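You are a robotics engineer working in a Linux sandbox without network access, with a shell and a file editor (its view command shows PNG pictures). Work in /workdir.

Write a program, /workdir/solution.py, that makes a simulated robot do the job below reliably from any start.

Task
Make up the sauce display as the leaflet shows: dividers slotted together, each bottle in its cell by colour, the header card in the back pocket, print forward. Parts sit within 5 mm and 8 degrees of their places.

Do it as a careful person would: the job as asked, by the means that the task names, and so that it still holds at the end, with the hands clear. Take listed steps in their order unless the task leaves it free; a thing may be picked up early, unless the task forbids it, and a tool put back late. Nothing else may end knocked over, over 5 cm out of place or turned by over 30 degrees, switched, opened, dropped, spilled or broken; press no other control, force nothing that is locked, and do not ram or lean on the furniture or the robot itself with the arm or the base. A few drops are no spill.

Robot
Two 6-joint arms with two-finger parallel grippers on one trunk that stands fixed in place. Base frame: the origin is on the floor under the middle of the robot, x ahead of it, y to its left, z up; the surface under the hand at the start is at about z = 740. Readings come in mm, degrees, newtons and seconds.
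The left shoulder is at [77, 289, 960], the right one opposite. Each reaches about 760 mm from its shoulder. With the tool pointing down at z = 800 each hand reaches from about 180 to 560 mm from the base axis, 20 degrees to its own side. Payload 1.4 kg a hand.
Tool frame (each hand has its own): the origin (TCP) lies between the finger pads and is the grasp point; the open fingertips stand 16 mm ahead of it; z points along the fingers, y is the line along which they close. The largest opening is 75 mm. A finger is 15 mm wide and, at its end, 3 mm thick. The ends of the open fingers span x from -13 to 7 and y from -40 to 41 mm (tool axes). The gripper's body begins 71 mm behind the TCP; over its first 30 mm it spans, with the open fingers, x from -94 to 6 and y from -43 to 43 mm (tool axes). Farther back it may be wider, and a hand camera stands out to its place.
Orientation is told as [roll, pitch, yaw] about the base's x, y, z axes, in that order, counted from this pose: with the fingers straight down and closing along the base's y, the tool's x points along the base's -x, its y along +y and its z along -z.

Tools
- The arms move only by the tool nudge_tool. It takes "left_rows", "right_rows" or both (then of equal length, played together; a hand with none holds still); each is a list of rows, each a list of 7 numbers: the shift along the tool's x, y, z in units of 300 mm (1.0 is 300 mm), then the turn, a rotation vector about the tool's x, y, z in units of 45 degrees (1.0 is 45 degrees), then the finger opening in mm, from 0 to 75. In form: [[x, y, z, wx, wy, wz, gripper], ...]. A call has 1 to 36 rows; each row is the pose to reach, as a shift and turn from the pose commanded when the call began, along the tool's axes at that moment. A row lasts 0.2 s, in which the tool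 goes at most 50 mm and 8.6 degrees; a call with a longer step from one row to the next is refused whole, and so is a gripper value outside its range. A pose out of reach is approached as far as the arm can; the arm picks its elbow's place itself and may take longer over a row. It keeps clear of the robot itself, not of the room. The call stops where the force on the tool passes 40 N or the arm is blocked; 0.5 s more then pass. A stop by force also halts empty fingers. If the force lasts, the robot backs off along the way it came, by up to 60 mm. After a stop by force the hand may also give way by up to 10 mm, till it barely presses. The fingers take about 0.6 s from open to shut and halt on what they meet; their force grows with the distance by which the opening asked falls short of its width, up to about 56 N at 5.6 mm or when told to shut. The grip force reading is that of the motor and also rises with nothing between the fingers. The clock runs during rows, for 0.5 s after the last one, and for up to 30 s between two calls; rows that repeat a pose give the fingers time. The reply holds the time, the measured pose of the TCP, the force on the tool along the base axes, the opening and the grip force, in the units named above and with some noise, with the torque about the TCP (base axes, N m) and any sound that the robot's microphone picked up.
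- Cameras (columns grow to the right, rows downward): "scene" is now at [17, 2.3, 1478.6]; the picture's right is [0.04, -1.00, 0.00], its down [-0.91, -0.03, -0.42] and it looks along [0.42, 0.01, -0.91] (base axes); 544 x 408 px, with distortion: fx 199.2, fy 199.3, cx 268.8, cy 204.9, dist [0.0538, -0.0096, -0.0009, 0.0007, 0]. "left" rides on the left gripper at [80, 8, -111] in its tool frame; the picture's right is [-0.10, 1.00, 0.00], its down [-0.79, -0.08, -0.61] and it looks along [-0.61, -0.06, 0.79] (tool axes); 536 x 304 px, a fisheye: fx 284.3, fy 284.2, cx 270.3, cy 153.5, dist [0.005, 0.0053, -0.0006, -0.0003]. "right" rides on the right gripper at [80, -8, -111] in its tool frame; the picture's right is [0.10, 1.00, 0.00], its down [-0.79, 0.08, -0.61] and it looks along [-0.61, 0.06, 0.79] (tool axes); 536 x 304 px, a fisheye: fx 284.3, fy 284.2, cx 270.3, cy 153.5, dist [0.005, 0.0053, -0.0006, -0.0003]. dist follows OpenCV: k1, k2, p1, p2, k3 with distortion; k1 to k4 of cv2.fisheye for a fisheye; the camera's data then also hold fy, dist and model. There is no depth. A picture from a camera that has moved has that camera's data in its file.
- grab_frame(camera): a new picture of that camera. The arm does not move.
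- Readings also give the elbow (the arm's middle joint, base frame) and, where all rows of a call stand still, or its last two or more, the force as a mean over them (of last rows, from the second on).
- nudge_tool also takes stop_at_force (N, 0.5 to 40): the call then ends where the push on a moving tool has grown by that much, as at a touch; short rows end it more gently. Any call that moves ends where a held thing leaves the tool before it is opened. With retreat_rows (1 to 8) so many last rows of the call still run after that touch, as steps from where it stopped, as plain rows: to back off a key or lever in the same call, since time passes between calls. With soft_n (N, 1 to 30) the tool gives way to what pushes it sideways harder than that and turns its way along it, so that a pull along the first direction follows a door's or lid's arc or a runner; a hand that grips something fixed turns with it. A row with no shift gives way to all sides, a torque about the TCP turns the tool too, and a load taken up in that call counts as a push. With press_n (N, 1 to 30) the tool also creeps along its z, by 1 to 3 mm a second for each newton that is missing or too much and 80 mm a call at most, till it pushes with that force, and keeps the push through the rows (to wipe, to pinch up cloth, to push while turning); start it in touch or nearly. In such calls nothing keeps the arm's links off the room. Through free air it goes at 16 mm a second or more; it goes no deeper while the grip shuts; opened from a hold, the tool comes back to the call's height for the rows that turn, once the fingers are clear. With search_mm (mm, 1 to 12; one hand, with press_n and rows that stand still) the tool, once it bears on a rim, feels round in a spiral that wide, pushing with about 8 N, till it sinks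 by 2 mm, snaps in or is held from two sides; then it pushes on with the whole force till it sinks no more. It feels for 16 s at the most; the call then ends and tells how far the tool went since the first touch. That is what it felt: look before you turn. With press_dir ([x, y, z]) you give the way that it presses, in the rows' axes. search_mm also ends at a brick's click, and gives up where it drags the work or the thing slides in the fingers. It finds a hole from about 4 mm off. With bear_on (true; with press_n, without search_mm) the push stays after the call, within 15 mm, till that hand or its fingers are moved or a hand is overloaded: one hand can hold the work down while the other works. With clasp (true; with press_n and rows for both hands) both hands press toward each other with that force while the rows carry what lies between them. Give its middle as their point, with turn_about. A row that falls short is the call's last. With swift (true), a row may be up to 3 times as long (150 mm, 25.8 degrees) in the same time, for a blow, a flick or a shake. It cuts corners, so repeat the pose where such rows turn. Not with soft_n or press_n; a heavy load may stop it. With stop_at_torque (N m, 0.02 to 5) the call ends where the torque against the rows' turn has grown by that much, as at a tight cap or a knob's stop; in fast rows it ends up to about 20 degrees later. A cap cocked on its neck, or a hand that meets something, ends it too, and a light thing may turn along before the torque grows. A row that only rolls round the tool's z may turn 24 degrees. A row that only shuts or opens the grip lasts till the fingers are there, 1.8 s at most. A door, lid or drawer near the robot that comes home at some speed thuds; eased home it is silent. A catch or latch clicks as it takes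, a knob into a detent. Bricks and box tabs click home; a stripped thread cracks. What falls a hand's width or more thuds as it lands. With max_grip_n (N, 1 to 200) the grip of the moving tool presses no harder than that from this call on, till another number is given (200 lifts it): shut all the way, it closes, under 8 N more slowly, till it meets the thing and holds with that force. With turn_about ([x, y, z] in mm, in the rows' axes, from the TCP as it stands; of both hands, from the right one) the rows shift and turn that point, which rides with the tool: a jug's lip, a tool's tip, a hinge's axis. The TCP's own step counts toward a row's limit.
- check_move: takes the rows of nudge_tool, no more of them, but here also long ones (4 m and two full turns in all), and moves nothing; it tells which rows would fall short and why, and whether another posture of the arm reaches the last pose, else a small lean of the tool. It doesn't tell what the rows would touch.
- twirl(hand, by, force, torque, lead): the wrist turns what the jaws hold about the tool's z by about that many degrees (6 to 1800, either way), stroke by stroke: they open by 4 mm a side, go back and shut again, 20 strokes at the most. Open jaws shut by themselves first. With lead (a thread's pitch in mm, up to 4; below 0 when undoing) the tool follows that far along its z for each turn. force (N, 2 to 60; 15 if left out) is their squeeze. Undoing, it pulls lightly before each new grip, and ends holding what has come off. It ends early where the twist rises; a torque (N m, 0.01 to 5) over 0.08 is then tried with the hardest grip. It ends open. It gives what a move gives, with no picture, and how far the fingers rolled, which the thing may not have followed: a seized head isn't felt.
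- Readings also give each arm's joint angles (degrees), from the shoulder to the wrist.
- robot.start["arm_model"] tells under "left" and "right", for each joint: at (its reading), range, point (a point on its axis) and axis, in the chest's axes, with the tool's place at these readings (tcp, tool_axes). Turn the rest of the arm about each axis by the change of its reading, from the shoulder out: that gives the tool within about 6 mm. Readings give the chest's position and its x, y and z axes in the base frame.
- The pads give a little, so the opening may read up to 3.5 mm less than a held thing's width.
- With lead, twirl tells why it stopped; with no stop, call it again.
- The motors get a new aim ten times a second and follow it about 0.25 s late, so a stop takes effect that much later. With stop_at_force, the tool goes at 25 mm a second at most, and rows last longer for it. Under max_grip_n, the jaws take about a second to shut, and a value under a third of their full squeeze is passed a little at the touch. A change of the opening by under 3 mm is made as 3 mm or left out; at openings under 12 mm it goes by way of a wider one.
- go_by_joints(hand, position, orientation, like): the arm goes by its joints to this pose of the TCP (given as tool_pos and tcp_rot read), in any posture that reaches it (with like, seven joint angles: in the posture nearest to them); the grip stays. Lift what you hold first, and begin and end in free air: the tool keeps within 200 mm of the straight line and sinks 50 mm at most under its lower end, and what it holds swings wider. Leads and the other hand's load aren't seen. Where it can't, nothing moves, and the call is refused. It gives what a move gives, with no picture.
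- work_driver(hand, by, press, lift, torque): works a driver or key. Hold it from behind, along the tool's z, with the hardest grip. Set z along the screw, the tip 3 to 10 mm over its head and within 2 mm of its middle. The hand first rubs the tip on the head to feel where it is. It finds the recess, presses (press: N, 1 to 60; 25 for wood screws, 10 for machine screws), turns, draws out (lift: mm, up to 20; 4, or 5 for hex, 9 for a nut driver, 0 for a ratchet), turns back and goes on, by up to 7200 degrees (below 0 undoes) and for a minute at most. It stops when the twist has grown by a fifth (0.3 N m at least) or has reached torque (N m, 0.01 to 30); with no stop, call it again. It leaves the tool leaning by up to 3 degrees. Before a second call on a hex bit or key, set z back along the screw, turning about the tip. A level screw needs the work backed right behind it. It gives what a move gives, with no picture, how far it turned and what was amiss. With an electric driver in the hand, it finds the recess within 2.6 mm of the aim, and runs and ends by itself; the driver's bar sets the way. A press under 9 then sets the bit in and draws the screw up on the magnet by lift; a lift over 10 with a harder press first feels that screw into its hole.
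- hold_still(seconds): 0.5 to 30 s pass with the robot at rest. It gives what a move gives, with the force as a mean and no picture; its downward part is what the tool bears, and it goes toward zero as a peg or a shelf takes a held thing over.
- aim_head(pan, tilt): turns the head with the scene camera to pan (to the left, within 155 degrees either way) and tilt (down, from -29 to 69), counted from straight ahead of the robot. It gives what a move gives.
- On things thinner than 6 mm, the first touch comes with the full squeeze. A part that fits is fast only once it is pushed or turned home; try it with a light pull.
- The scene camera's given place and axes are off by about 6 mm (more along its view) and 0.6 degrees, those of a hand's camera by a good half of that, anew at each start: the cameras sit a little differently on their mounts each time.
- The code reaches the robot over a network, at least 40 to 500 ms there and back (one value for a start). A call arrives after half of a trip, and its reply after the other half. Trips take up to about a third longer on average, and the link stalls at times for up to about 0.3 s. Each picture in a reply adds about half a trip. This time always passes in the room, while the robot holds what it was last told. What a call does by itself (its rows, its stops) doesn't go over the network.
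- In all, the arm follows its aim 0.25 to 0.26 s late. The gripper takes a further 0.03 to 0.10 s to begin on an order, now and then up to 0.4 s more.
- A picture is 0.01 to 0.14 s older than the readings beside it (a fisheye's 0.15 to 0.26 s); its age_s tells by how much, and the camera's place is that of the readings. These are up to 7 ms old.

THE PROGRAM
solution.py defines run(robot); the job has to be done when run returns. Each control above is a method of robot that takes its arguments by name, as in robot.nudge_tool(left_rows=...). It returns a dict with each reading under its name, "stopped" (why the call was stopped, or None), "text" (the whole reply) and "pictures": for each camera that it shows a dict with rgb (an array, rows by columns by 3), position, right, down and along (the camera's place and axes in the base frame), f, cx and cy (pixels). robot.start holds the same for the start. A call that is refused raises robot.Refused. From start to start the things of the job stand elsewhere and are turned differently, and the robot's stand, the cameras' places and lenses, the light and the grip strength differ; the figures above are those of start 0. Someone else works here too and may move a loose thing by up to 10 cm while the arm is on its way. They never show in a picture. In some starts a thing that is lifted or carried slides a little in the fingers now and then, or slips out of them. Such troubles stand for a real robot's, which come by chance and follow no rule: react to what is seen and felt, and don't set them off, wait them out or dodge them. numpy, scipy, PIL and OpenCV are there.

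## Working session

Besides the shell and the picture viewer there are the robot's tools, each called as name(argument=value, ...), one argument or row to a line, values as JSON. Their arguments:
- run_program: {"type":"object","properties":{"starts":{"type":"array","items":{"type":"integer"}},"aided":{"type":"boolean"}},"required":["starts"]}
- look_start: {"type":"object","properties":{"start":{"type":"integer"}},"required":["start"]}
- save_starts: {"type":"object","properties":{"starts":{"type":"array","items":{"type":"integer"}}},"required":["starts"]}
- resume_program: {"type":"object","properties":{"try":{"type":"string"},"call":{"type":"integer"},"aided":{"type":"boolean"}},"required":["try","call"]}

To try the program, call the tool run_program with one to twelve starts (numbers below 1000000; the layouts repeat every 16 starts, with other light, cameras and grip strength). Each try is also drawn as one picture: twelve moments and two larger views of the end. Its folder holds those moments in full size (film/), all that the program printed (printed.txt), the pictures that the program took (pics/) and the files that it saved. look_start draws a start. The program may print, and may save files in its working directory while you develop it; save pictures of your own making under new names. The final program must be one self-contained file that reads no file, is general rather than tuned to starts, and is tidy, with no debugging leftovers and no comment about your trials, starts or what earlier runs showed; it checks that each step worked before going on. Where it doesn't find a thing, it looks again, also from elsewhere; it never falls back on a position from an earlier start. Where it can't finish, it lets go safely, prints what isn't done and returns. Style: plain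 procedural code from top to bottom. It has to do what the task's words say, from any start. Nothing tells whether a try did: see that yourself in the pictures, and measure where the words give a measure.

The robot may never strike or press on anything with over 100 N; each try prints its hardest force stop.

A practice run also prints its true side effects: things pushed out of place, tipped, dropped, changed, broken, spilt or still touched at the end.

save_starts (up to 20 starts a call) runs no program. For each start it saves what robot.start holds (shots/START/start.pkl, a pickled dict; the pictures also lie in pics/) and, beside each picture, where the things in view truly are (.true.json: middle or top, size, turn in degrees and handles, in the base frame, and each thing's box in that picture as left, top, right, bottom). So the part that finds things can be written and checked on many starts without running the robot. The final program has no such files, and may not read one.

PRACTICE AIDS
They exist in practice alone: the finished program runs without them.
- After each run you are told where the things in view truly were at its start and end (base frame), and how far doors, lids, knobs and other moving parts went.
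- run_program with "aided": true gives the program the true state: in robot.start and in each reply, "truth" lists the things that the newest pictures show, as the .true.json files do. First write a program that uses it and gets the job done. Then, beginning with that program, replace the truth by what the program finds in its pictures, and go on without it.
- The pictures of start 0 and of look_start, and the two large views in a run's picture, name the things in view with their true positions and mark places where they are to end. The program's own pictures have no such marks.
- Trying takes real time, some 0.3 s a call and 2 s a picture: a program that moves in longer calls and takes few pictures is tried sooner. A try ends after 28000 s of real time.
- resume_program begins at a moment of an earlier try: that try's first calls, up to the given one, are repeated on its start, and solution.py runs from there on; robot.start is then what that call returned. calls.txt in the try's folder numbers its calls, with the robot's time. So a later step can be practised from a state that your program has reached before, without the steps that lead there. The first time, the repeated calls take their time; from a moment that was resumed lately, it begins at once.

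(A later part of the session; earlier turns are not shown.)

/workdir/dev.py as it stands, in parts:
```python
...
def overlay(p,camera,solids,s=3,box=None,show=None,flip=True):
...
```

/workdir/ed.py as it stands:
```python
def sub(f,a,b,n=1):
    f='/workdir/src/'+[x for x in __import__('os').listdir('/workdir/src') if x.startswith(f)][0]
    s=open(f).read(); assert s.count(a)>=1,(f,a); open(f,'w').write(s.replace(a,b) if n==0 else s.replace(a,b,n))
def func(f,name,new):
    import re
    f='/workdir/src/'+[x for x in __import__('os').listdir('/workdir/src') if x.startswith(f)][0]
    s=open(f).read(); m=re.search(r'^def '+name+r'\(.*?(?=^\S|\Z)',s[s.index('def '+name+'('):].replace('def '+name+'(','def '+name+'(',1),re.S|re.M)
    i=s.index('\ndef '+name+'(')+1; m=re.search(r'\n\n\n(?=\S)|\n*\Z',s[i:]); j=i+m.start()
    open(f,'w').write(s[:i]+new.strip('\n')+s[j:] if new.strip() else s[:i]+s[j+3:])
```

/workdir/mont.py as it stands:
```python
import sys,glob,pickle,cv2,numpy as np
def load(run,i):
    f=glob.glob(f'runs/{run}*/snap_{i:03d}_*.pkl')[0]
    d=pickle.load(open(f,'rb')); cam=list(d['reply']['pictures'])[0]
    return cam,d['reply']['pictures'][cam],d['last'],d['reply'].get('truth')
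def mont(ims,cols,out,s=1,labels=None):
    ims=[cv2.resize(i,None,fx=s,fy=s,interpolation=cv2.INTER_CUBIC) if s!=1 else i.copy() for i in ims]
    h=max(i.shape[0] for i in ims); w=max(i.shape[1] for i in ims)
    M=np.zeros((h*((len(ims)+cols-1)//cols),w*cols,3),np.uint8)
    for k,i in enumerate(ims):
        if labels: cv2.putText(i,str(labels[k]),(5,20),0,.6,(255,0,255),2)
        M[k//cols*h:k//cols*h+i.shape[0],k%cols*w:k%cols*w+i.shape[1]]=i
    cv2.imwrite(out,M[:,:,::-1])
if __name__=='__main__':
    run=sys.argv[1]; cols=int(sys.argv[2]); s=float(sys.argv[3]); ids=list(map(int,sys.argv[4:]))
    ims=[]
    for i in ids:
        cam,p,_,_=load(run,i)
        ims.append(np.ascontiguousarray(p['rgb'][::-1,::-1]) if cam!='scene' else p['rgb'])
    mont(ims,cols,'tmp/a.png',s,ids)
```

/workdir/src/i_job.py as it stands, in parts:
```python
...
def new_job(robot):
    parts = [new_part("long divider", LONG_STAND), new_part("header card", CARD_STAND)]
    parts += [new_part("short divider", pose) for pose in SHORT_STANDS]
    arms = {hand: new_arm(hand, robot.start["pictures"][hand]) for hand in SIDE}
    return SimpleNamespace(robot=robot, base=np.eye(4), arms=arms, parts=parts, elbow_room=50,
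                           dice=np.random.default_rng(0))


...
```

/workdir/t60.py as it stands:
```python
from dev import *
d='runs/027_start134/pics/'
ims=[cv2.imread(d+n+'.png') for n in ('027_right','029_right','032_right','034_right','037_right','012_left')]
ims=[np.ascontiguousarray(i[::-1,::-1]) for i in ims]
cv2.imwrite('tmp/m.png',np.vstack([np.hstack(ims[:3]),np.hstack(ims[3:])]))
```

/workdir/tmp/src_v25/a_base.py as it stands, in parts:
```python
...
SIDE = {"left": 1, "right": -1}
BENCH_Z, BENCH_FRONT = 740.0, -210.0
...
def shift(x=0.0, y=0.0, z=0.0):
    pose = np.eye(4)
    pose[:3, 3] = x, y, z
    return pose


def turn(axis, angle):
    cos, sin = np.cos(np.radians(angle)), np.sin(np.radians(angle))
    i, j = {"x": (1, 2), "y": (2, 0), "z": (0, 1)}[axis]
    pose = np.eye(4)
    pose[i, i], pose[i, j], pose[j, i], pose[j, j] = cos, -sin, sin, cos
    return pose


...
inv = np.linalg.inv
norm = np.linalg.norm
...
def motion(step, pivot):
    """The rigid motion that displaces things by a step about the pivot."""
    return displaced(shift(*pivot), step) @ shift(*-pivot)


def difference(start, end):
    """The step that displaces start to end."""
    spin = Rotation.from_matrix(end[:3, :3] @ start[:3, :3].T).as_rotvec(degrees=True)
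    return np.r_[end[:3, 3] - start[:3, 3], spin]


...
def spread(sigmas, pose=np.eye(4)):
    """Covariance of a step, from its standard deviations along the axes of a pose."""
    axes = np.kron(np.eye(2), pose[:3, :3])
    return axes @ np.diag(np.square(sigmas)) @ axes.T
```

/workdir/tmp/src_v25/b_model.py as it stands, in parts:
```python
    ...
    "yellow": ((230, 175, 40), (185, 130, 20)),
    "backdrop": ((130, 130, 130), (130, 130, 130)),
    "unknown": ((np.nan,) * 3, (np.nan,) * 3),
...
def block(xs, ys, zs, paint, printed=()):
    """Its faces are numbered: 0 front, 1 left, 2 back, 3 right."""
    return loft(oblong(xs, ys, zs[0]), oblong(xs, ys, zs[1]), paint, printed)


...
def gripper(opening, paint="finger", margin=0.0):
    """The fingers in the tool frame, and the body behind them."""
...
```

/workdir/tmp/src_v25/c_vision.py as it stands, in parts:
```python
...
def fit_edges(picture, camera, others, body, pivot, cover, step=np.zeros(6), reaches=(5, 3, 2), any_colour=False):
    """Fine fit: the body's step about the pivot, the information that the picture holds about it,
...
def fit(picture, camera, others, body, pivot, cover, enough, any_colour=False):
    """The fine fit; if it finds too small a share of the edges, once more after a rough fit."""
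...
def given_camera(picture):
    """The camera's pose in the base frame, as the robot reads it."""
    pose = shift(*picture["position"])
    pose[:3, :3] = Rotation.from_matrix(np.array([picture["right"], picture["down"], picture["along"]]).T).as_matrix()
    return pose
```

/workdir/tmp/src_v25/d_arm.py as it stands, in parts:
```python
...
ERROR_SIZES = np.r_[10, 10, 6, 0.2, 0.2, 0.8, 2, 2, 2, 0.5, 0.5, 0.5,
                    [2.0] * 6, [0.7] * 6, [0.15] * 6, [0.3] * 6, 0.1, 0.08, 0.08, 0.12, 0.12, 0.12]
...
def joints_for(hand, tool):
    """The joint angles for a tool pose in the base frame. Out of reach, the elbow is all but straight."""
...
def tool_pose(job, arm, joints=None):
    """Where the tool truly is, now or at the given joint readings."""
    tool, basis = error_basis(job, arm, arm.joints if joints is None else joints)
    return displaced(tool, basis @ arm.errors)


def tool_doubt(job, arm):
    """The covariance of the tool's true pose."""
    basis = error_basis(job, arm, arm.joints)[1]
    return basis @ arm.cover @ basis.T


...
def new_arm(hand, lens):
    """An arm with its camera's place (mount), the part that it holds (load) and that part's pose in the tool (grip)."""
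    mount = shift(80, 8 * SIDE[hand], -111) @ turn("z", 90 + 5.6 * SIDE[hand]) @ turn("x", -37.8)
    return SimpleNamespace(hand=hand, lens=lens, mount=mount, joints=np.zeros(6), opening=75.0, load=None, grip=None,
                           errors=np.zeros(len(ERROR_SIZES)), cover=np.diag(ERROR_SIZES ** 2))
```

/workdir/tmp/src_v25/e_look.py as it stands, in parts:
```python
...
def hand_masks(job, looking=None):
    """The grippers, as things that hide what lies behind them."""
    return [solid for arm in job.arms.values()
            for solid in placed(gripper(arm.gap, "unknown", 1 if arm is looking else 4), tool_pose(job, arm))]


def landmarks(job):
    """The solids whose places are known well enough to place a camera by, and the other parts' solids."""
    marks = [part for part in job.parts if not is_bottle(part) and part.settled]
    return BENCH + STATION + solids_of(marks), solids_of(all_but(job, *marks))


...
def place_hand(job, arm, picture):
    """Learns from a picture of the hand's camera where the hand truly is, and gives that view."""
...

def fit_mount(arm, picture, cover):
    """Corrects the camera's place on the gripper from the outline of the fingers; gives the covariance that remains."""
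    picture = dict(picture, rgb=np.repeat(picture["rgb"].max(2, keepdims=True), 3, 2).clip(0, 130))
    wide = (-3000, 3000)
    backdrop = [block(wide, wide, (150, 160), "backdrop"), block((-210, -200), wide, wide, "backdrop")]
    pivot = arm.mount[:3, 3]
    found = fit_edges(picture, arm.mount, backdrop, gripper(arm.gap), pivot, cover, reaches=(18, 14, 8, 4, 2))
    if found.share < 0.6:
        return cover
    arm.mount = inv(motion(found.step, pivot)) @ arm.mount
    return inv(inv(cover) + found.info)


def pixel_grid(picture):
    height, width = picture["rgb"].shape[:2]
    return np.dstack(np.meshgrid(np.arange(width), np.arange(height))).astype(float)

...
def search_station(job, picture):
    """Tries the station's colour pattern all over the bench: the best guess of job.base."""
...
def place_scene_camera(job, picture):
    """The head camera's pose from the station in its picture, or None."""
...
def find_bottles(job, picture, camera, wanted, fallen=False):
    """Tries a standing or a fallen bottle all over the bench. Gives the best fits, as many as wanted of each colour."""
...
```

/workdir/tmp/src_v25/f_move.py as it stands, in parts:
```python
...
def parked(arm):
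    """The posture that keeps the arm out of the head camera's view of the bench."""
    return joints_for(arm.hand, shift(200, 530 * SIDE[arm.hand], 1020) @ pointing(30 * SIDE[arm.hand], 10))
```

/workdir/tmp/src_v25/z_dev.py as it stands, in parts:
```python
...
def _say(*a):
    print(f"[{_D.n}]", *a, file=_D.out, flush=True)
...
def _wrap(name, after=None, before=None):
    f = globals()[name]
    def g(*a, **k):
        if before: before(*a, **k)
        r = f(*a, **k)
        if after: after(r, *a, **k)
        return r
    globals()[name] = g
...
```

```bash
cd /workdir; cat src/i_job.py
```

```text
# ---------------------------------------------------------------- taking a part and setting it in

# Where to aim, across and along the part, from one try at setting it in to the next.
NUDGES = [(0, 0), (0, 0), (1.2, 1.8), (-1.2, -1.8), (-1.2, 1.8), (1.2, -1.8), (0, 3), (0, -3)]


def both_views(job, arm):
    return [look(job, arm), look(job, other_arm(job, arm))]


def waiting_guesses(part):
    """Where a part may be that waits. A fallen bottle may rest with an end on something,
    and a stand leaves a board room to lean."""
    if is_lying(part):
        return [(pose, spread([3, 12, 12, 8, 4, 0.01], pose)) for pose in (part.pose, part.pose @ turn("y", -10))]
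    if is_bottle(part):
        return [(part.pose, spread([12, 12, 0.7, 0.3, 0.3, 0.01]))]
    leaning = [part.pose @ turn("y", lean) for lean in (0, 3, -3, 6, -6)]
    upright = (part.pose, spread([0.7, 4, 0.7, 0.3, 0.7, 0.3], part.pose))
    return [upright] + [(pose, spread([1.5, 6, 1, 0.5, 2, 0.7], pose)) for pose in leaning]


def sight_load(job, arm, views):
    """Measures how the part sits in the fingers, where it may have slid down. Gives by how much it has."""
    part, tool = arm.load, tool_pose(job, arm)
    carry, doubt = lever(pivot_of(part) - tool[:3, 3]), tool_doubt(job, arm)
    guesses = [(part.pose, [1.5, 0.7, 1.5, 0.5, 1.5, 0.5]), (part.pose, [5, 0.7, 5, 0.5, 5, 0.5])]
    guesses += [(shift(z=-slid) @ tool @ arm.first_grip, [4, 1, 4, 3, 4, 3]) for slid in (0, 7, 14, 21)]
    locate(job, views, part, [(pose, carry @ (spread(sigmas, tool) + doubt) @ carry.T) for pose, sigmas in guesses])
    arm.grip = inv(tool) @ part.pose
    return inv(arm.grip)[2, 3] - inv(arm.first_grip)[2, 3]


def close_in(job, plan):
    """Brings the open fingers round the part, looking at it on the way."""
    arm, part = plan.arm, plan.part
    arm.opening = opening_for(part)
    travel(job, arm, joints_at(job, arm, grasp_pose(part, plan.hold, plan.angle, plan.skew) @ shift(z=-STAND_OFF)))
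    for back in (34, 14, 6, 0):
        if back > 10:
            views = (look(job, each) for each in (arm, other_arm(job, arm)))
            seen = any(locate(job, [view], part, waiting_guesses(part)) for view in views)
            if not seen and not part.confirmed:
                raise Trouble("the part is not where it was")
        ease(job, arm, grasp_pose(part, plan.hold, plan.angle, plan.skew) @ shift(z=-back))


def hand_over(job, plan, aid):
    """Both hands bring the card near the tray, where the first can turn square to it. Then the second lets go."""
    near = new_part(plan.part.kind, shift(16, 0, 84) @ plan.seat)
    goals = [(plan.arm, near.pose @ plan.hold), (aid.arm, grasp_pose(near, aid.hold, 0, aid.skew))]
    for stages_left in (3, 2, 1):
        glide(job, [(arm, step_to(job, arm, goal) / stages_left) for arm, goal in goals], 12)
    set_fingers(job, plan.arm, 0, max_grip_n=FIRM_GRIP)
    set_fingers(job, aid.arm, HANDLING[near.kind].opening)
    ease(job, aid.arm, tool_pose(job, aid.arm) @ shift(z=-75))
    watch(job, aid.arm, plan)


def lift_out(job, arms, height):
    """Lifts a gripped part in stages. An arm that is held back also draws towards the robot, which
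    wedges a board in its stand. So the aim leads away from the robot, and more so where the part sticks."""
    starts, risen, lead, aim = [arm.reading for arm in arms], 0, 3, 5
    for _ in range(8):
        aim = min(aim + height - risen, risen + 37)
        glide(job, [(arm, difference(arm.aim, shift(lead, 0, aim) @ start)) for arm, start in zip(arms, starts)], 12)
        before, risen = risen, min((arm.reading - start)[2, 3] for arm, start in zip(arms, starts))
        if risen > height - 9:
            return
        lead += 4 * (risen < before + 8)
    glide(job, [(arm, difference(arm.aim, start)) for arm, start in zip(arms, starts)], 8)
    raise Trouble("the part binds where it stands")


def take(job, plan):
    """Grips the part, lifts it clear, and checks that it is held well."""
    arm, part, way = plan.arm, plan.part, HANDLING[plan.part.kind]
    plans = [plan, second_hand(job, plan)] if part.kind == "header card" else [plan]
    arms = [each.arm for each in plans]
    for each in plans:
        close_in(job, each)
    for each in plans:
        set_fingers(job, each.arm, 0, max_grip_n=way.grip)
        if not way.width - 2 < each.arm.gap < way.width + 5 + each.skew:
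            raise Trouble("the fingers missed the part")
    part.origin, gripped = part.pose @ turn("z", plan.angle), tool_pose(job, arm)
    lift_out(job, arms, way.lift)
    off = difference(np.eye(4), inv(gripped) @ part.origin @ plan.hold)
    arm.grip = arm.first_grip = displaced(np.eye(4), off * (1, 0, 1, 0, 1, 0)) @ inv(plan.hold)
    arm.load, part.pose, part.settled, part.confirmed = part, tool_pose(job, arm) @ arm.grip, False, False
    if len(plans) > 1:
        hand_over(job, *plans)
    if sight_load(job, arm, both_views(job, arm)) > way.slide:
        raise Trouble("the part has slid in the fingers")
    short = part.origin[2, 3] + way.lift - edge_points(solids_of([part]))[:, 2].min()
    if short > 8 and not is_bottle(part):
        rise_by(job, arm, short)


def show_load(job, arm, seat):
    """Holds the part in front of the tray, where the other hand's camera sees it past its shut fingers."""
    helper, around, options = other_arm(job, arm), obstacles(job, arm), []
    for x, y, z in product((-112, -135), range(-80, 81, 20), (28, 42, 56)):
        part = new_part(arm.load.kind, shift(x, y - seat[1, 3], z) @ seat)
        tool = part.pose @ inv(arm.grip)
        seen = in_view(helper, tool_pose(job, helper), helper.gap, part, placed(gripper(arm.gap), tool))
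        options.append((strain(job, arm, [tool], arm.gap, around) - 4 * seen, tool))
    cost, tool = min(options, key=lambda option: option[0])
    if cost < np.inf:
        travel(job, arm, joints_at(job, arm, tool))
        sight_load(job, arm, both_views(job, arm))


def straighten(job, arm):
    """Brings the long divider, which the hand still holds in the tray, back to the tray's middle line."""
    long = arm.load
    straight = shift(y=long.pose[1, 3]) @ long.seat
    for allowed in (1.6, 1.2, 1.2, 1.2):
        if norm(apply(long.pose, MOUTHS) - apply(straight, MOUTHS), axis=1).max() < allowed:
            return
        ease(job, arm, straight @ inv(arm.grip))


def sight_dividers(job, seat, views):
    """Measures the dividers near a seat, which have some play. Gives the long one and the short ones."""
    long, *shorts = [part for part in job.parts if part.done and not is_bottle(part)]
    for arm in job.arms.values():
        if arm.load is long:
            sight_load(job, arm, views)
            straighten(job, arm)
    if shorts:
        locate(job, views, long, [(long.seat, spread([0.8, 0.8, 0.1, 0.1, 0.8, 0.4], long.seat))])
    for part in shorts:
        if abs(part.seat[1, 3] - seat[1, 3]) < 0.75 * PITCH:
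            swings = (difference(part.seat, part.pose)[5], 0, 7, -7, 14, -14)
            doubt = spread([0.8, 0.7, 0.1, 0.3, 0.8, 3], part.seat)
            locate(job, views, part, [(part.seat @ turn("z", swing), doubt) for swing in swings])
    return long, shorts


def way_in(job, part, seat, views):
    """The level way from a seat to where the part enters: a short divider its slot, a bottle its cell's middle."""
    if not in_tray(seat) or part.kind in ("long divider", "header card"):
        return np.zeros(3)
    long, shorts = sight_dividers(job, seat, views)
    if is_bottle(part):
        ways = np.vstack([np.eye(3)[:2], -np.eye(3)[:2]])
        return cast(STATION + solids_of([long] + shorts), np.array([*seat[:2, 3], RIM - 2]), ways)[0] @ ways / 2
    return min(apply(long.pose, MOUTHS) - seat[:3, 3], key=norm).clip((-0.4, -3, 0), (0.4, 3, 0))


def step_down(part, seat, rise, astray):
    """How far to lower a part at a time. It creeps where it is off its course at its entry or at the end of a slot."""
    entry = entry_height(part.kind, seat)
    if part.kind == "short divider" and HANDLING[part.kind].guided < rise < 41 and abs(astray[1]) > 0.8:
        return 0.8
    if entry + 1 < rise < entry + 9 and norm(astray) > 1.2:
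        return 2
    return min(rise + 1.5, 5.5 if rise > 36 or rise < 12 else 9)


def lower(job, arm, seat, nudge):
    """Lowers the part in small steps until it is down or bears on something; True if it is in its seat.
    Each step steers it back to its course, but a board only until the tray guides it."""
    part, way, entry = arm.load, HANDLING[arm.load.kind], entry_height(arm.load.kind, seat)
    inside = min(entry, RIM - FLOOR) - 2
    looks, stops = [entry + 14, np.inf], [-9] + [stop[0] for stop in way.course if stop[0]]
    goal, offset, stuck = tool_pose(job, arm), np.zeros(3), False
    for _ in range(45):
        if looks and part.pose[2, 3] - seat[2, 3] < looks[-1]:
            views = both_views(job, arm)
            sight_load(job, arm, views)
            offset = seat[:3, :2] @ nudge + way_in(job, part, seat, views)
            looks.pop()
        rise, start = part.pose[2, 3] - seat[2, 3], tool_pose(job, arm)
        if rise < 1.2 or stuck and arm.reading[2, 3] - arm.aim[2, 3] > way.yields + 5 * (3 < rise < inside - 20):
            break
        drop = step_down(part, seat, rise, (over(arm, part.kind, seat, rise) - part.pose)[:2, 3] + offset[:2])
        if in_tray(seat) and rise - drop < stops[-1]:
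            drop = rise - stops.pop()
        if rise < min(way.guided, inside) or stuck and rise < entry + 1:
            start = shift(z=start[2, 3] - goal[2, 3]) @ goal
        aside = offset * np.interp(rise, (inside - 30, inside - 6), (0, 1))
        goal = shift(*aside) @ over(arm, part.kind, seat, rise - drop) @ inv(arm.grip)
        glide(job, [(arm, difference(reading_for(job, arm, start), reading_for(job, arm, goal)))], 8)
        stuck = drop >= 2 and part.pose[2, 3] - seat[2, 3] > rise - drop / 2
    if (4 if is_bottle(part) else -9) < part.pose[2, 3] - seat[2, 3] < inside - 20:
        sight_load(job, arm, both_views(job, arm))
    return part.pose[2, 3] - seat[2, 3] <= 4


def set_in(job, arm, seat):
    """Carries the held part over its seat and lowers it. Where it doesn't go in, it is lifted and tried again."""
    part, hover = arm.load, hovering(arm, arm.load.kind, seat)
    for nudge in NUDGES:
        if norm((part.pose - seat)[:2, 3]) > 12 or part.pose[2, 3] > hover[2, 3] - HOVER:
            if not free_arms(job) and not is_bottle(part) and in_tray(seat):
                show_load(job, arm, seat)
            travel(job, arm, joints_at(job, arm, hover @ inv(arm.grip)))
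        if lower(job, arm, seat, nudge):
            return
        rise_by(job, arm, hover[2, 3] + 10 - part.pose[2, 3])
    raise Trouble("the part does not go in")


def let_go(job, arm):
    part, arm.load = arm.load, None
    part.settled = True
    set_fingers(job, arm, HANDLING[part.kind].let_go)
    rise_by(job, arm, 40)


def seated_doubt(seat):
    return spread([2, 2, 1, 1.5, 1.5, 1], seat)


def is_seated(job, part, seat):
    """After mishaps, less is asked: at last no more than the task does."""
    middle = shift(z=HEIGHTS[part.kind] / 2)
    off = difference(seat @ middle, part.pose @ middle)
    return norm(off[:2]) < (3.4 + 0.4 * job.mishaps if in_tray(seat) else 12) and off[2] < 4 and norm(off[3:5]) < 7


def deliver(job, plan):
    """Sets the held part in and checks it.
    The long divider can't stand alone, so its hand stays until a short one crosses it."""
    arm, helper, part = plan.arm, other_arm(job, plan.arm), plan.part
    set_in(job, arm, plan.seat)
    if part.kind != "long divider":
        let_go(job, arm)
    if helper.load and part.kind == "short divider":
        let_go(job, helper)
    guesses = [(part.pose, seated_doubt(plan.seat))]
    if not (locate(job, both_views(job, arm), part, guesses) and is_seated(job, part, plan.seat)):
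        look_round(job, part, guesses)
    if not is_seated(job, part, plan.seat):
        raise Trouble("the part does not stand in its place")


def carry_out(job, plan):
    job.plan, helper = plan, other_arm(job, plan.arm)
    if not helper.load:
        watch(job, helper, plan)
    take(job, plan)
    deliver(job, plan)


def seek_bottle(job, colour):
    """Looks for a bottle that is missing and may have fallen over: from the head, and then from near by."""
    park(job)
    for picture in head_pictures(job):
        camera = place_scene_camera(job, picture)
        finds = [find for fallen in (False, True) if camera is not None
                 for find in find_bottles(job, picture, camera, {colour: 1}, fallen)]
        for i, part in enumerate(finds):
            if look_round(job, part, [guess for find in finds[i:] for guess in waiting_guesses(find)]):
                job.parts.append(new_part(FALLEN[colour] if is_lying(part) else colour, part.pose))
                return
        park(job)


def waiting(job, kind):
    """The parts of this kind that are still to go in; those that sit badly in the tray come first."""
    parts = [part for part in job.parts if part.kind == kind and part.settled and not part.done]
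    return [part for part in parts if in_tray(part.pose)] or parts


def put(job, kind, seat):
    """Sets a part of this kind in its seat. Before that, bottles that are in the way are set aside,
    and a fallen one is stood up when no other is left."""
    for errands in range(8):
        if len(free_arms(job)) == 2:
            survey(job)
        if kind in FALLEN and not waiting(job, kind) + waiting(job, FALLEN[kind]):
            seek_bottle(job, kind)
        parts = waiting(job, kind) or waiting(job, FALLEN.get(kind))
        if not parts:
            raise Trouble("no such part is to be seen")
        goal = seat if parts[0].kind == kind else righting_seat(job, parts[0])
        plan = choose(job, parts, goal)
        clearing = errands < 4 and plan.cost > GOOD_ENOUGH and clearing_plan(job, parts, goal, plan.cost)
        if not clearing and plan.cost == np.inf:
            break
        carry_out(job, clearing or plan)
        if goal is seat and not clearing:
            return
    job.elbow_room = max(job.elbow_room - 15, 0)
    raise Trouble("the part is not within reach")


# ---------------------------------------------------------------- after a mishap

def put_back(job, arm):
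    set_in(job, arm, arm.load.origin)
    let_go(job, arm)


def check_hands(job):
    """Finds out which hands still hold something. The others are opened and lifted clear."""
    for arm in job.arms.values():
        if arm.load and arm.gap < HANDLING[arm.load.kind].width / 3:
            arm.load = None
        if arm.load:
            set_fingers(job, arm, 0, max_grip_n=FIRM_GRIP)
    for arm in free_arms(job):
        if arm.opening == 0 or tool_pose(job, arm)[2, 3] < 200:
            set_fingers(job, arm, max(arm.opening, min(arm.gap + 15, 62)))
            rise_by(job, arm, 35)


def free_hands(job):
    """Puts a part that is still held back where it came from. The header card stays in the hand,
    as one hand does not reach its stand."""
    check_hands(job)
    for arm in job.arms.values():
        if arm.load and not arm.load.done and arm.load.kind != "header card":
            put_back(job, arm)


def take_stock(job):
    """Finds out where the part that was last handled has got to. True if it has dropped into its seat."""
    part, seat = job.plan.part, job.plan.seat
    lost_over_seat = not part.settled and norm((part.pose - seat)[:2, 3]) < 30
    if lost_over_seat and look_round(job, part, [(seat, seated_doubt(seat))]):
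        part.settled = True
        return in_tray(seat) and is_seated(job, part, seat)
    if not is_bottle(part) and not part.done:
        part.pose = part.pose if part.settled else part.origin
        part.settled = part.confirmed = look_round(job, part, waiting_guesses(part))
    elif is_bottle(part) and not (part.settled and in_tray(part.pose)):
        job.parts, job.plan = all_but(job, part), None
        seek_bottle(job, part.kind.split()[-1])
    return False


# ---------------------------------------------------------------- the job

def leaflet_steps():
    """What goes where, in the leaflet's order."""
    steps = [("long divider", 0, 0)] + [("short divider", 0, SLOTS[i]) for i in (0, 3, 1, 2)]
    steps += [(LEAFLET_ROW[i], x, (2 - i) * PITCH) for x in (PITCH / 2, -PITCH / 2) for i in (2, 1, 3, 0, 4)]
    return steps + [("header card", POCKET_X, 0)]


def seat_of(job, kind, x, y):
    """The place of a part in the tray. The slots go with the long divider, counted from the end that isn't held."""
    if kind == "short divider":
        return shift(x, y * job.lead + job.parts[0].pose[1, 3], FLOOR) @ turn("z", 90)
    return shift(x, y, FLOOR)


def do_step(job, kind, x, y):
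    """Does one step of the leaflet. After a mishap it finds out how things stand, and tries again."""
    job.plan = None
    for job.mishaps in range(6):
        try:
            if job.mishaps:
                free_hands(job)
            if job.plan and job.plan.arm.load is job.plan.part:
                watch(job, other_arm(job, job.plan.arm), job.plan)
                deliver(job, job.plan)
            elif not (job.plan and take_stock(job)):
                put(job, kind, seat_of(job, kind, x, y))
            job.plan.part.done, job.plan.part.seat = True, job.plan.seat
            if kind == "long divider":
                job.lead = SIDE[job.plan.arm.hand]
            return
        except Trouble as trouble:
            print(f"{kind}: {trouble}")
    raise Trouble("too many mishaps")


def new_job(robot):
    parts = [new_part("long divider", LONG_STAND), new_part("header card", CARD_STAND)]
    parts += [new_part("short divider", pose) for pose in SHORT_STANDS]
    arms = {hand: new_arm(hand, robot.start["pictures"][hand]) for hand in SIDE}
    return SimpleNamespace(robot=robot, base=np.eye(4), arms=arms, parts=parts, elbow_room=50,
                           dice=np.random.default_rng(0))


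def set_up(job):
    take_readings(job, job.robot.start)
    for arm in job.arms.values():
        arm.aim = arm.reading
    for arm in job.arms.values():
        raised = shift(z=max(0, 1010 - arm.reading[2, 3])) @ arm.reading
        follow(job, arm, [arm.joints, joints_for(arm.hand, raised), parked(arm)])
    find_station(job)
    survey(job)
    for arm in job.arms.values():
        calibrate(job, arm)


def withdraw(job):
    """Sets down whatever a hand still holds, and parks the arms."""
    for arm in sorted(job.arms.values(), key=lambda arm: bool(arm.load and arm.load.done)):
        try:
            if arm.load and not arm.load.done:
                put_back(job, arm)
        except Trouble:
            lower(job, arm, shift(z=-arm.load.pose[2, 3]) @ arm.load.pose, NUDGES[0])
        if arm.load:
            let_go(job, arm)
        travel(job, arm, parked(arm))


def run(robot):
    job, steps = new_job(robot), leaflet_steps()
    try:
        set_up(job)
        while steps:
            do_step(job, *steps[0])
            steps.pop(0)
    except Trouble as trouble:
        print(f"Stopped: {trouble}. Not in the tray: {', '.join(kind for kind, _, _ in steps)}")
    try:
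        if steps:
            check_hands(job)
        withdraw(job)
    except Trouble as trouble:
        print(f"The hands are not clear: {trouble}")
```

```bash
cd /workdir; cat > t61.py <<'E'
from dev import *
import json
def pic(f):
    p=json.load(open(f+'.json')); p['rgb']=cv2.imread(f+'.png')[...,::-1].copy(); return p
d='runs/027_start134/pics/'
ims=[]
for hand,ns in (('right',(27,29,32,34,37)),('left',(12,14,17,19,22))):
    arm=new_arm(hand,None); m0=arm.mount.copy(); cover=spread([2.2, 2.2, 4.2, 0.3, 0.3, 0.3], arm.mount)
    for n,g in zip(ns,(75,30,55,75,40)):
        p=pic(d+f'{n:03d}_{hand}'); arm.gap=g
        q=dict(p, rgb=np.repeat(p["rgb"].max(2, keepdims=True), 3, 2).clip(0, 130))
        wide = (-3000, 3000)
        backdrop = [block(wide, wide, (150, 160), "backdrop"), block((-210, -200), wide, wide, "backdrop")]
        f=fit_edges(q, arm.mount, backdrop, gripper(arm.gap), arm.mount[:3,3], cover, reaches=(18, 14, 8, 4, 2))
        cam=inv(motion(f.step,arm.mount[:3,3]))@arm.mount
        print(hand,n,f.count,round(f.share,2),f.step)
        if hand=='right': ims.append(overlay(q,cam,backdrop+gripper(g),1.5,show=gripper(g))[:300,100:700])
        cover=fit_mount(arm,p,cover)
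    print(difference(m0,arm.mount),np.sqrt(np.diag(cover)))
mont(ims,3,'tmp/m.png')
E
python3 t61.py
```

```text
right 27 114 0.28 [-2.05 -0.07  2.13  0.02 -0.01  0.  ]
right 29 120 1.0 [-5.45 -0.16 -6.01  0.1  -0.26  0.01]
right 32 116 0.87 [-0.42  0.08  0.6   0.05  0.02 -0.02]
right 34 118 0.9 [-0.42 -0.03  0.64  0.    0.02 -0.04]
right 37 118 0.83 [ 0.03 -0.04  0.08 -0.01 -0.04 -0.03]
[ 6.3   0.15  4.66 -0.14  0.27  0.08] [0.36 0.43 0.42 0.11 0.19 0.17]
left 12 116 1.0 [-3.18 -1.21 -0.7  -0.05 -0.16  0.13]
left 14 119 1.0 [ 0.08  0.11 -0.08  0.   -0.01  0.04]
left 17 114 0.99 [ 0.18  0.07 -0.09  0.02 -0.07  0.02]
left 19 116 1.0 [-0.08  0.02  0.05 -0.01  0.02  0.03]
left 22 116 0.94 [ 0.    0.02 -0.04  0.01  0.    0.  ]
[ 3.    1.    0.86  0.03  0.21 -0.22] [0.27 0.4  0.29 0.1  0.15 0.15]
```

View /workdir/tmp/m.png

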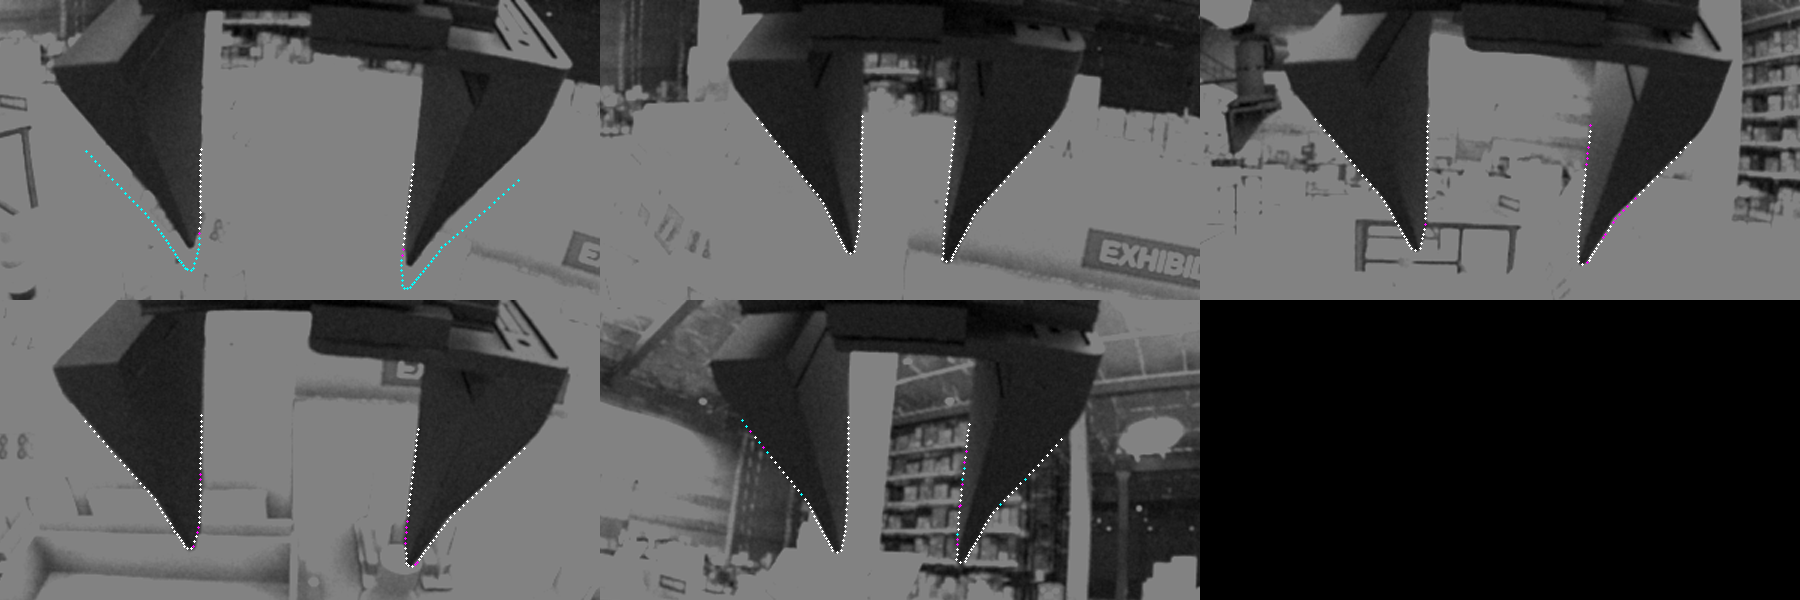

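```bash
cd /workdir; cat > cal.py <<'E'
from dev import *
import json
def pic(f):
    p=json.load(open(f+'.json')); p['rgb']=cv2.imread(f+'.png')[...,::-1].copy(); return p
def setup_of(d):
    fs=sorted(f[:-4] for f in glob.glob(d+'/pics/[0-9][0-9][0-9]_*.png'))
    start={'pictures':{h:pic(d+'/pics/000_'+h) for h in SIDE}}
    job=new_job(SimpleNamespace(start=start)); job.mishaps=0
    for arm in job.arms.values(): arm.joints=parked(arm); arm.gap=75
    sc=[f for f in fs if f.endswith('scene')][1]
    picture=pic(sc)
    job.base = search_station(job, picture)
    camera = place_scene_camera(job, picture)
    tray = given_camera(picture) @ inv(camera)
    job.base = inv(shift(*tray[:2, 3], BENCH_Z) @ turn("z", np.degrees(np.arctan2(tray[1, 0], tray[0, 0]))))
    camera = place_scene_camera(job, picture)
    job.parts+=find_bottles(job,picture,camera,{'red':4,'green':4,'yellow':2})
    views={h:[] for h in SIDE}
    for f in fs[3:]:
        h=f.split('_')[-1]
        if h=='scene':
            if views['left']: break
        else: views[h].append(f)
    return job,views
def set_arm(job,arm,p,gap):
    arm.reading=given_camera(p)@inv(new_arm(arm.hand,0).mount); arm.gap=gap
    joints = joints_for(arm.hand, arm.reading)
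    moved = np.abs(joints - arm.joints)
    kept = np.r_[np.ones(len(ERROR_SIZES) - 6), np.exp(-0.02 - moved / 10 - norm(moved) / 30)]
    arm.errors = arm.errors * kept
    arm.cover = arm.cover * np.outer(kept, kept) + np.diag((1 - kept ** 2) * ERROR_SIZES ** 2)
    arm.joints = joints
E
cat > t62.py <<'E'
from cal import *
job,views=setup_of('runs/027_start134'); print(views, inv(job.base)[:3,3])
ims=[]
for h in SIDE:
    arm=job.arms[h]; cover=spread([2.2, 2.2, 4.2, 0.3, 0.3, 0.3], arm.mount)
    for f,g in zip(views[h],(75,30,55,75,40)):
        p=pic(f); set_arm(job,arm,p,g); cover=fit_mount(arm,p,cover)
        tool = tool_pose(job, arm); marks, rest = landmarks(job)
        if h=='right': ims.append(overlay(p,tool@arm.mount,marks+rest+hand_masks(job,arm),1,show=marks))
        found = fit(p, tool @ arm.mount, rest + hand_masks(job, arm), marks, tool[:3, 3], tool_doubt(job, arm), 0.7)
        print(h,found.count,round(found.share,2),found.step,np.sqrt(np.diag(tool_doubt(job,arm))))
        place_hand(job,arm,p)
    arm.joints=parked(arm)
mont(ims,3,'tmp/m.png')
E
python3 t62.py
```

```text
{'left': ['runs/027_start134/pics/012_left', 'runs/027_start134/pics/014_left', 'runs/027_start134/pics/017_left', 'runs/027_start134/pics/019_left', 'runs/027_start134/pics/022_left'], 'right': ['runs/027_start134/pics/027_right', 'runs/027_start134/pics/029_right', 'runs/027_start134/pics/032_right', 'runs/027_start134/pics/034_right', 'runs/027_start134/pics/037_right']} [576.18   5.67 740.  ]
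left 1404 0.87 [-11.36  -7.23  -0.45   0.29  -0.71  -1.16] [19.02 19.67 51.16  4.    6.73  2.99]
left 1150 0.89 [ 0.82  3.32  0.82  0.13 -0.18  0.32] [3.01 2.35 2.85 0.29 0.43 0.25]
left 848 0.88 [ 0.19 -0.5  -0.41 -0.02  0.04 -0.08] [1.96 2.26 1.72 0.57 0.54 0.33]
left 1356 0.85 [-0.44 -0.37  0.    0.07  0.05 -0.09] [1.55 1.37 1.35 0.24 0.34 0.24]
left 407 0.94 [ 0.7   0.53 -1.91  0.05  0.24  0.17] [2.18 1.59 4.61 0.36 0.67 0.22]
right 1175 0.88 [-4.93 -8.23 -0.89 -0.07  3.36 -0.66] [18.9  19.8  53.06  4.09  6.83  2.99]
right 1138 0.86 [-0.43 -1.35 -6.19 -0.33  0.45 -0.3 ] [3.17 2.6  2.32 0.27 0.4  0.26]
right 859 0.82 [-1.98  2.21 -4.36  0.2   0.31  0.01] [1.89 2.24 2.04 0.55 0.58 0.34]
right 1376 0.8 [-2.18 -1.05 -3.14  0.19  0.6  -0.06] [1.6  1.41 1.39 0.25 0.36 0.25]
right 383 0.63 [ 3.31  1.35 -2.08 -0.28  0.31 -0.14] [2.58 1.58 4.53 0.31 0.68 0.22]
```

View /workdir/tmp/m.png

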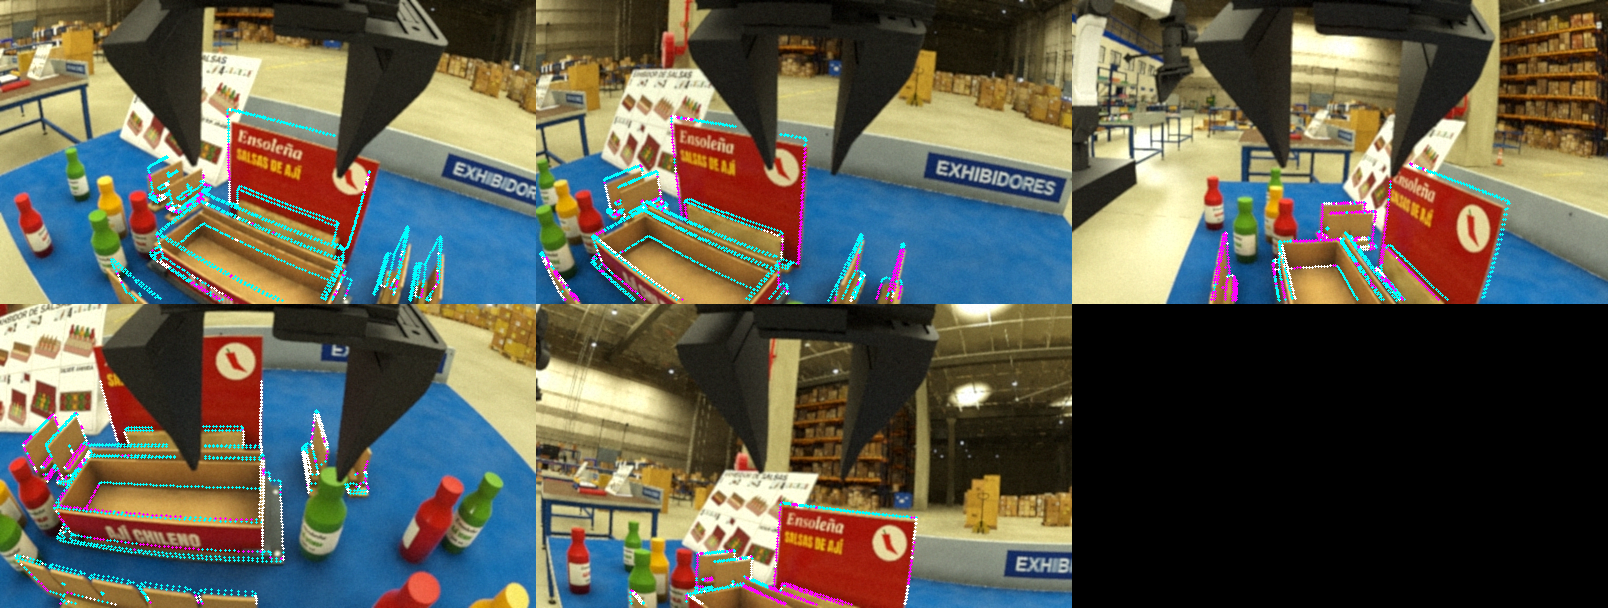

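```bash
cd /workdir; cat >> src/z_dev.py <<'E'
_wrap("fit_mount", lambda r, arm, p, c: _say("  fingers", arm.hand, arm.gap, np.sqrt(np.diag(r)), difference(new_arm(arm.hand, 0).mount, arm.mount)))
E
ONLY="S[:0]" python3 build.py dev
cat > t63.py <<'E'
from cal import *
d='runs/027_start134/pics/'
for n,g in zip((27,29,32,34,37),(75,30,55,75,40)):
    p=pic(d+f'{n:03d}_right'); out=[]
    for dg in (-1.5,-1,-.5,0,.5,1,1.5):
        arm=new_arm('right',None); arm.gap=g+dg; cover=spread([2.2, 2.2, 4.2, 0.3, 0.3, 0.3], arm.mount)
        out.append(int(fit_mount(arm,p,cover)[1,1]<1.5))
    print(n,out)
E
python3 t63.py
```

```text
27 [1, 1, 0, 0, 0, 0, 0]
29 [1, 1, 1, 1, 0, 0, 0]
32 [1, 1, 1, 0, 0, 0, 0]
34 [1, 1, 1, 0, 0, 0, 0]
37 [0, 0, 0, 0, 0, 0, 0]
```

run_program(
  starts=[134],
  aided=true,
)

```text
start 134: the program ran to its end; ended at 70 s after 35 calls; force stops 0; side effects: none; picture: runs/028_start134/film.png
truly, at the start (base frame, mm): long divider middle [435.0, 0.0, 780.0], turned -90.0 degrees; short divider middle [660.0, 250.0, 780.0], turned 0.0 degrees; short divider middle [660.0, 195.0, 780.0], turned 0.0 degrees; short divider middle [660.0, -195.0, 780.0], turned 0.0 degrees; short divider middle [660.0, -250.0, 780.0], turned 0.0 degrees; header card middle [690.0, 0.0, 838.0], turned -90.0 degrees; red sauce bottle middle [394.0, 303.0, 796.0], turned 53.0 degrees; red sauce bottle middle [533.0, 164.0, 796.0], turned -80.0 degrees; green sauce bottle middle [467.0, 169.0, 796.0], turned -64.0 degrees; green sauce bottle middle [534.0, 402.0, 796.0], turned -70.0 degrees; yellow sauce bottle middle [393.0, -307.0, 796.0], turned 13.0 degrees; yellow sauce bottle middle [523.0, 241.0, 796.0], turned -94.0 degrees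; green sauce bottle middle [530.0, -181.0, 796.0], turned -136.0 degrees; green sauce bottle middle [522.0, -366.0, 796.0], turned -136.0 degrees; red sauce bottle middle [418.0, -226.0, 796.0], turned -121.0 degrees; red sauce bottle middle [517.0, -302.0, 796.0], turned 90.0 degrees
truly, at the end (base frame, mm): long divider middle [435.0, 0.0, 780.0], turned -90.0 degrees; short divider middle [660.0, 250.0, 780.0], turned 0.0 degrees; short divider middle [660.0, 195.0, 780.0], turned 0.0 degrees; short divider middle [660.0, -195.0, 780.0], turned 0.0 degrees; short divider middle [660.0, -250.0, 780.0], turned 0.0 degrees; header card middle [690.0, 0.0, 838.0], turned -90.0 degrees; red sauce bottle middle [394.0, 303.0, 796.0], turned 53.0 degrees; red sauce bottle middle [533.0, 164.0, 796.0], turned -80.0 degrees; green sauce bottle middle [467.0, 169.0, 796.0], turned -64.0 degrees; green sauce bottle middle [534.0, 402.0, 796.0], turned -70.0 degrees; yellow sauce bottle middle [393.0, -307.0, 796.0], turned 13.0 degrees; yellow sauce bottle middle [523.0, 241.0, 796.0], turned -94.0 degrees; green sauce bottle middle [530.0, -181.0, 796.0], turned -136.0 degrees; green sauce bottle middle [522.0, -366.0, 796.0], turned -136.0 degrees; red sauce bottle middle [418.0, -226.0, 796.0], turned -121.0 degrees; red sauce bottle middle [517.0, -302.0, 796.0], turned 90.0 degrees
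```

```bash
cd /workdir; grep -v "  [LR] n" runs/028_start134/trace.txt | cut -c1-200
```

```text
[5] station [576.2   5.7 740. ] [565.   0. 740.]
[8] survey r[-172.  303.] r[-148. -226.] r[ -48. -301.] r[-32. 163.] g[-98. 169.] y[-173. -307.] y[-42. 240.] g[ -36. -180.] g[-32. 402.] g[ -44. -365.]
[10]   fingers left 75.0 [0.4 0.7 0.5 0.2 0.2 0.2] [ 3.2  1.2  0.7  0.1  0.2 -0.1]
[10]   look left n1416 sh0.87 step [-9.4 -7.4  0.1  0.3 -0.8 -1.1]
[12]   fingers left 30.2 [0.4 0.5 0.4 0.1 0.2 0.2] [ 3.1  1.1  0.8  0.1  0.2 -0.2]
[12]   look left n1162 sh0.89 step [ 0.6  2.7  0.3  0.  -0.2  0.2]
[14]   fingers left 55.4 [0.3 0.5 0.4 0.1 0.2 0.2] [ 3.1  1.1  0.9  0.1  0.2 -0.2]
[14]   look left n840 sh0.89 step [-0.3 -0.3 -0.4  0.  -0.  -0.1]
[16]   fingers left 75.0 [0.3 0.4 0.3 0.1 0.2 0.2] [ 3.1  1.1  0.9  0.1  0.2 -0.2]
[16]   look left n1351 sh0.84 step [-0.9 -0.5  0.   0.  -0.  -0.1]
[18]   fingers left 40.0 [0.3 0.4 0.3 0.1 0.1 0.1] [ 3.1  1.1  0.9  0.1  0.2 -0.2]
[18]   look left n399 sh0.91 step [ 1.1 -0.  -0.4 -0.   0.1  0.1]
[19] mount [ 3.1  1.1  0.9  0.1  0.2 -0.2]
[21]   fingers right 75.0 [3.1 2.2 3.6 0.3 0.3 0.3] [0. 0. 0. 0. 0. 0.]
[21]   look right n1175 sh0.88 step [-5.9 -7.8 -0.3 -0.   3.2 -0.7]
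[23]   fingers right 30.4 [3.1 2.2 3.6 0.3 0.3 0.3] [0. 0. 0. 0. 0. 0.]
[23]   look right n1174 sh0.86 step [ 1.3 -2.7  1.  -0.1 -0.  -0.2]
[25]   fingers right 55.4 [3.1 2.2 3.6 0.3 0.3 0.3] [0. 0. 0. 0. 0. 0.]
[25]   look right n873 sh0.79 step [-3.1  2.8  2.5  0.4  0.  -0. ]
[27]   fingers right 75.0 [0.4 0.7 0.5 0.2 0.2 0.2] [ 7.3  0.   3.2 -0.2  0.2  0.1]
[27]   look right n1362 sh0.80 step [-5.4 -0.2 -4.5 -0.1  0.8  0.2]
[29]   fingers right 40.0 [0.4 0.6 0.5 0.1 0.2 0.2] [ 7.2  0.1  3.3 -0.2  0.2  0.1]
[29]   look right n276 sh0.57 step [ -1.3  -0.5 -12.2  -0.6   1.5   0.1]
[30] mount [ 7.2  0.1  3.3 -0.2  0.2  0.1]
[30] -- withdraw
[35] TRUTH l[-130,0,40]y-90 s[95,250,40]y0 s[95,195,40]y0 s[95,-195,40]y0 s[95,-250,40]y0 h[125,0,98]y-90 r[-171,303,56] r[-32,164,56] g[-98,169,56] g[-31,402,56] y[-172,-307,56] y[-42,241,56] g[-35,-
[35] end real 58s
```

```bash
cd /workdir; cp -r src tmp/src_v25b; python3 - <<'E'
from ed import *
func('e','fit_mount','''
def fit_mount(arm, picture, cover):
    """Corrects the camera's place on the gripper from the outline of the fingers; gives the covariance that remains.
    The fit sets out from several places within the present covariance."""
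    picture = dict(picture, rgb=np.repeat(picture["rgb"].max(2, keepdims=True), 3, 2).clip(0, 130))
    wide = (-3000, 3000)
    backdrop = [block(wide, wide, (150, 160), "backdrop"), block((-210, -200), wide, wide, "backdrop")]
    pivot, fingers = arm.mount[:3, 3], gripper(arm.gap)
    starts = [np.zeros(6)] + [sigmas * way for way in np.linalg.cholesky(cover).T[:3] for sigmas in (-2.5, 2.5)]
    fits = [fit_edges(picture, arm.mount, backdrop, fingers, pivot, cover, step, (18, 14, 8, 4, 2)) for step in starts]
    found = max(fits, key=lambda each: each.share)
    if found.share < 0.6:
        return cover
    arm.mount = inv(motion(found.step, pivot)) @ arm.mount
    return inv(inv(cover) + found.info)
''')
E
cat > t64.py <<'E'
from cal import *
import re
rng=np.random.default_rng(0)
ds=sorted(glob.glob('runs/02[0-7]_*')); part=int(sys.argv[1])
for d in ds[part::2]:
    fs=sorted(f[:-4] for f in glob.glob(d+'/pics/0[0-9][0-9]_*.png'))[3:]
    for h in SIDE:
        v=[f for f in fs if f.endswith(h)][:1]
        if not v: continue
        p=pic(v[0]); arm=new_arm(h,None); m0=arm.mount.copy(); arm.gap=75; c0=spread([2.2, 2.2, 4.2, 0.3, 0.3, 0.3], arm.mount)
        t=time.time(); c=fit_mount(arm,p,c0); t=time.time()-t; m1=arm.mount.copy()
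        res=[]
        for k in range(3):
            w=rng.normal(size=3); w*=3.7/norm(w)
            arm.mount=m1@shift(*(w*(2.2,2.2,4.2))); cc=fit_mount(arm,p,c0)
            res.append(round(norm(difference(m1,arm.mount)[:3]),1) if cc[1,1]<1.5 else -1)
        print(d[5:],h[0],int(c[1,1]<1.5),(inv(m0)@m1)[:3,3].round(1),*res,f'{t:.1f}s',flush=True)
E
python3 t64.py 0 > tmp/o0.txt & python3 t64.py 1 > tmp/o1.txt; wait; cat tmp/o0.txt tmp/o1.txt | wc -l; python3 - <<'E'
import re,numpy as np
L=[l for f in ('tmp/o0.txt','tmp/o1.txt') for l in open('/workdir/'+f)]
X=[]
for l in L:
    v=list(map(float,re.findall(r'-?\d+\.?\d*',l.split(' ',2)[2]))); X.append(v)
    if v[0]==0 or min(v[4:7])<0 or max(v[4:7])>1.5: print(l,end='')
X=np.array(X); print(X[:,1:4].mean(0),X[:,1:4].std(0),abs(X[:,1:4]).max(0),X[:,-1].mean())
E
```

```text
130
021_start104 r 0 [-0.  0.  0.] -1 -1 -1 0.2s
020_start104 r 0 [-0.  0.  0.] -1 -1 -1 0.2s
024_start88 r 0 [-0.  0.  0.] -1 -1 -1 0.2s
025_start120 r 0 [-0.  0.  0.] -1 -1 -1 0.2s
027_start136 l 1 [ 3.2 -1.   2.3] 0.3 -1 0.3 0.2s
027_start136 r 0 [-0.  0.  0.] -1 -1 -1 0.2s
[-0.19       -1.47769231  0.23230769] [1.92401223 1.83911623 3.54770165] [4.6 8.  9.8] 0.19999999999999998
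```

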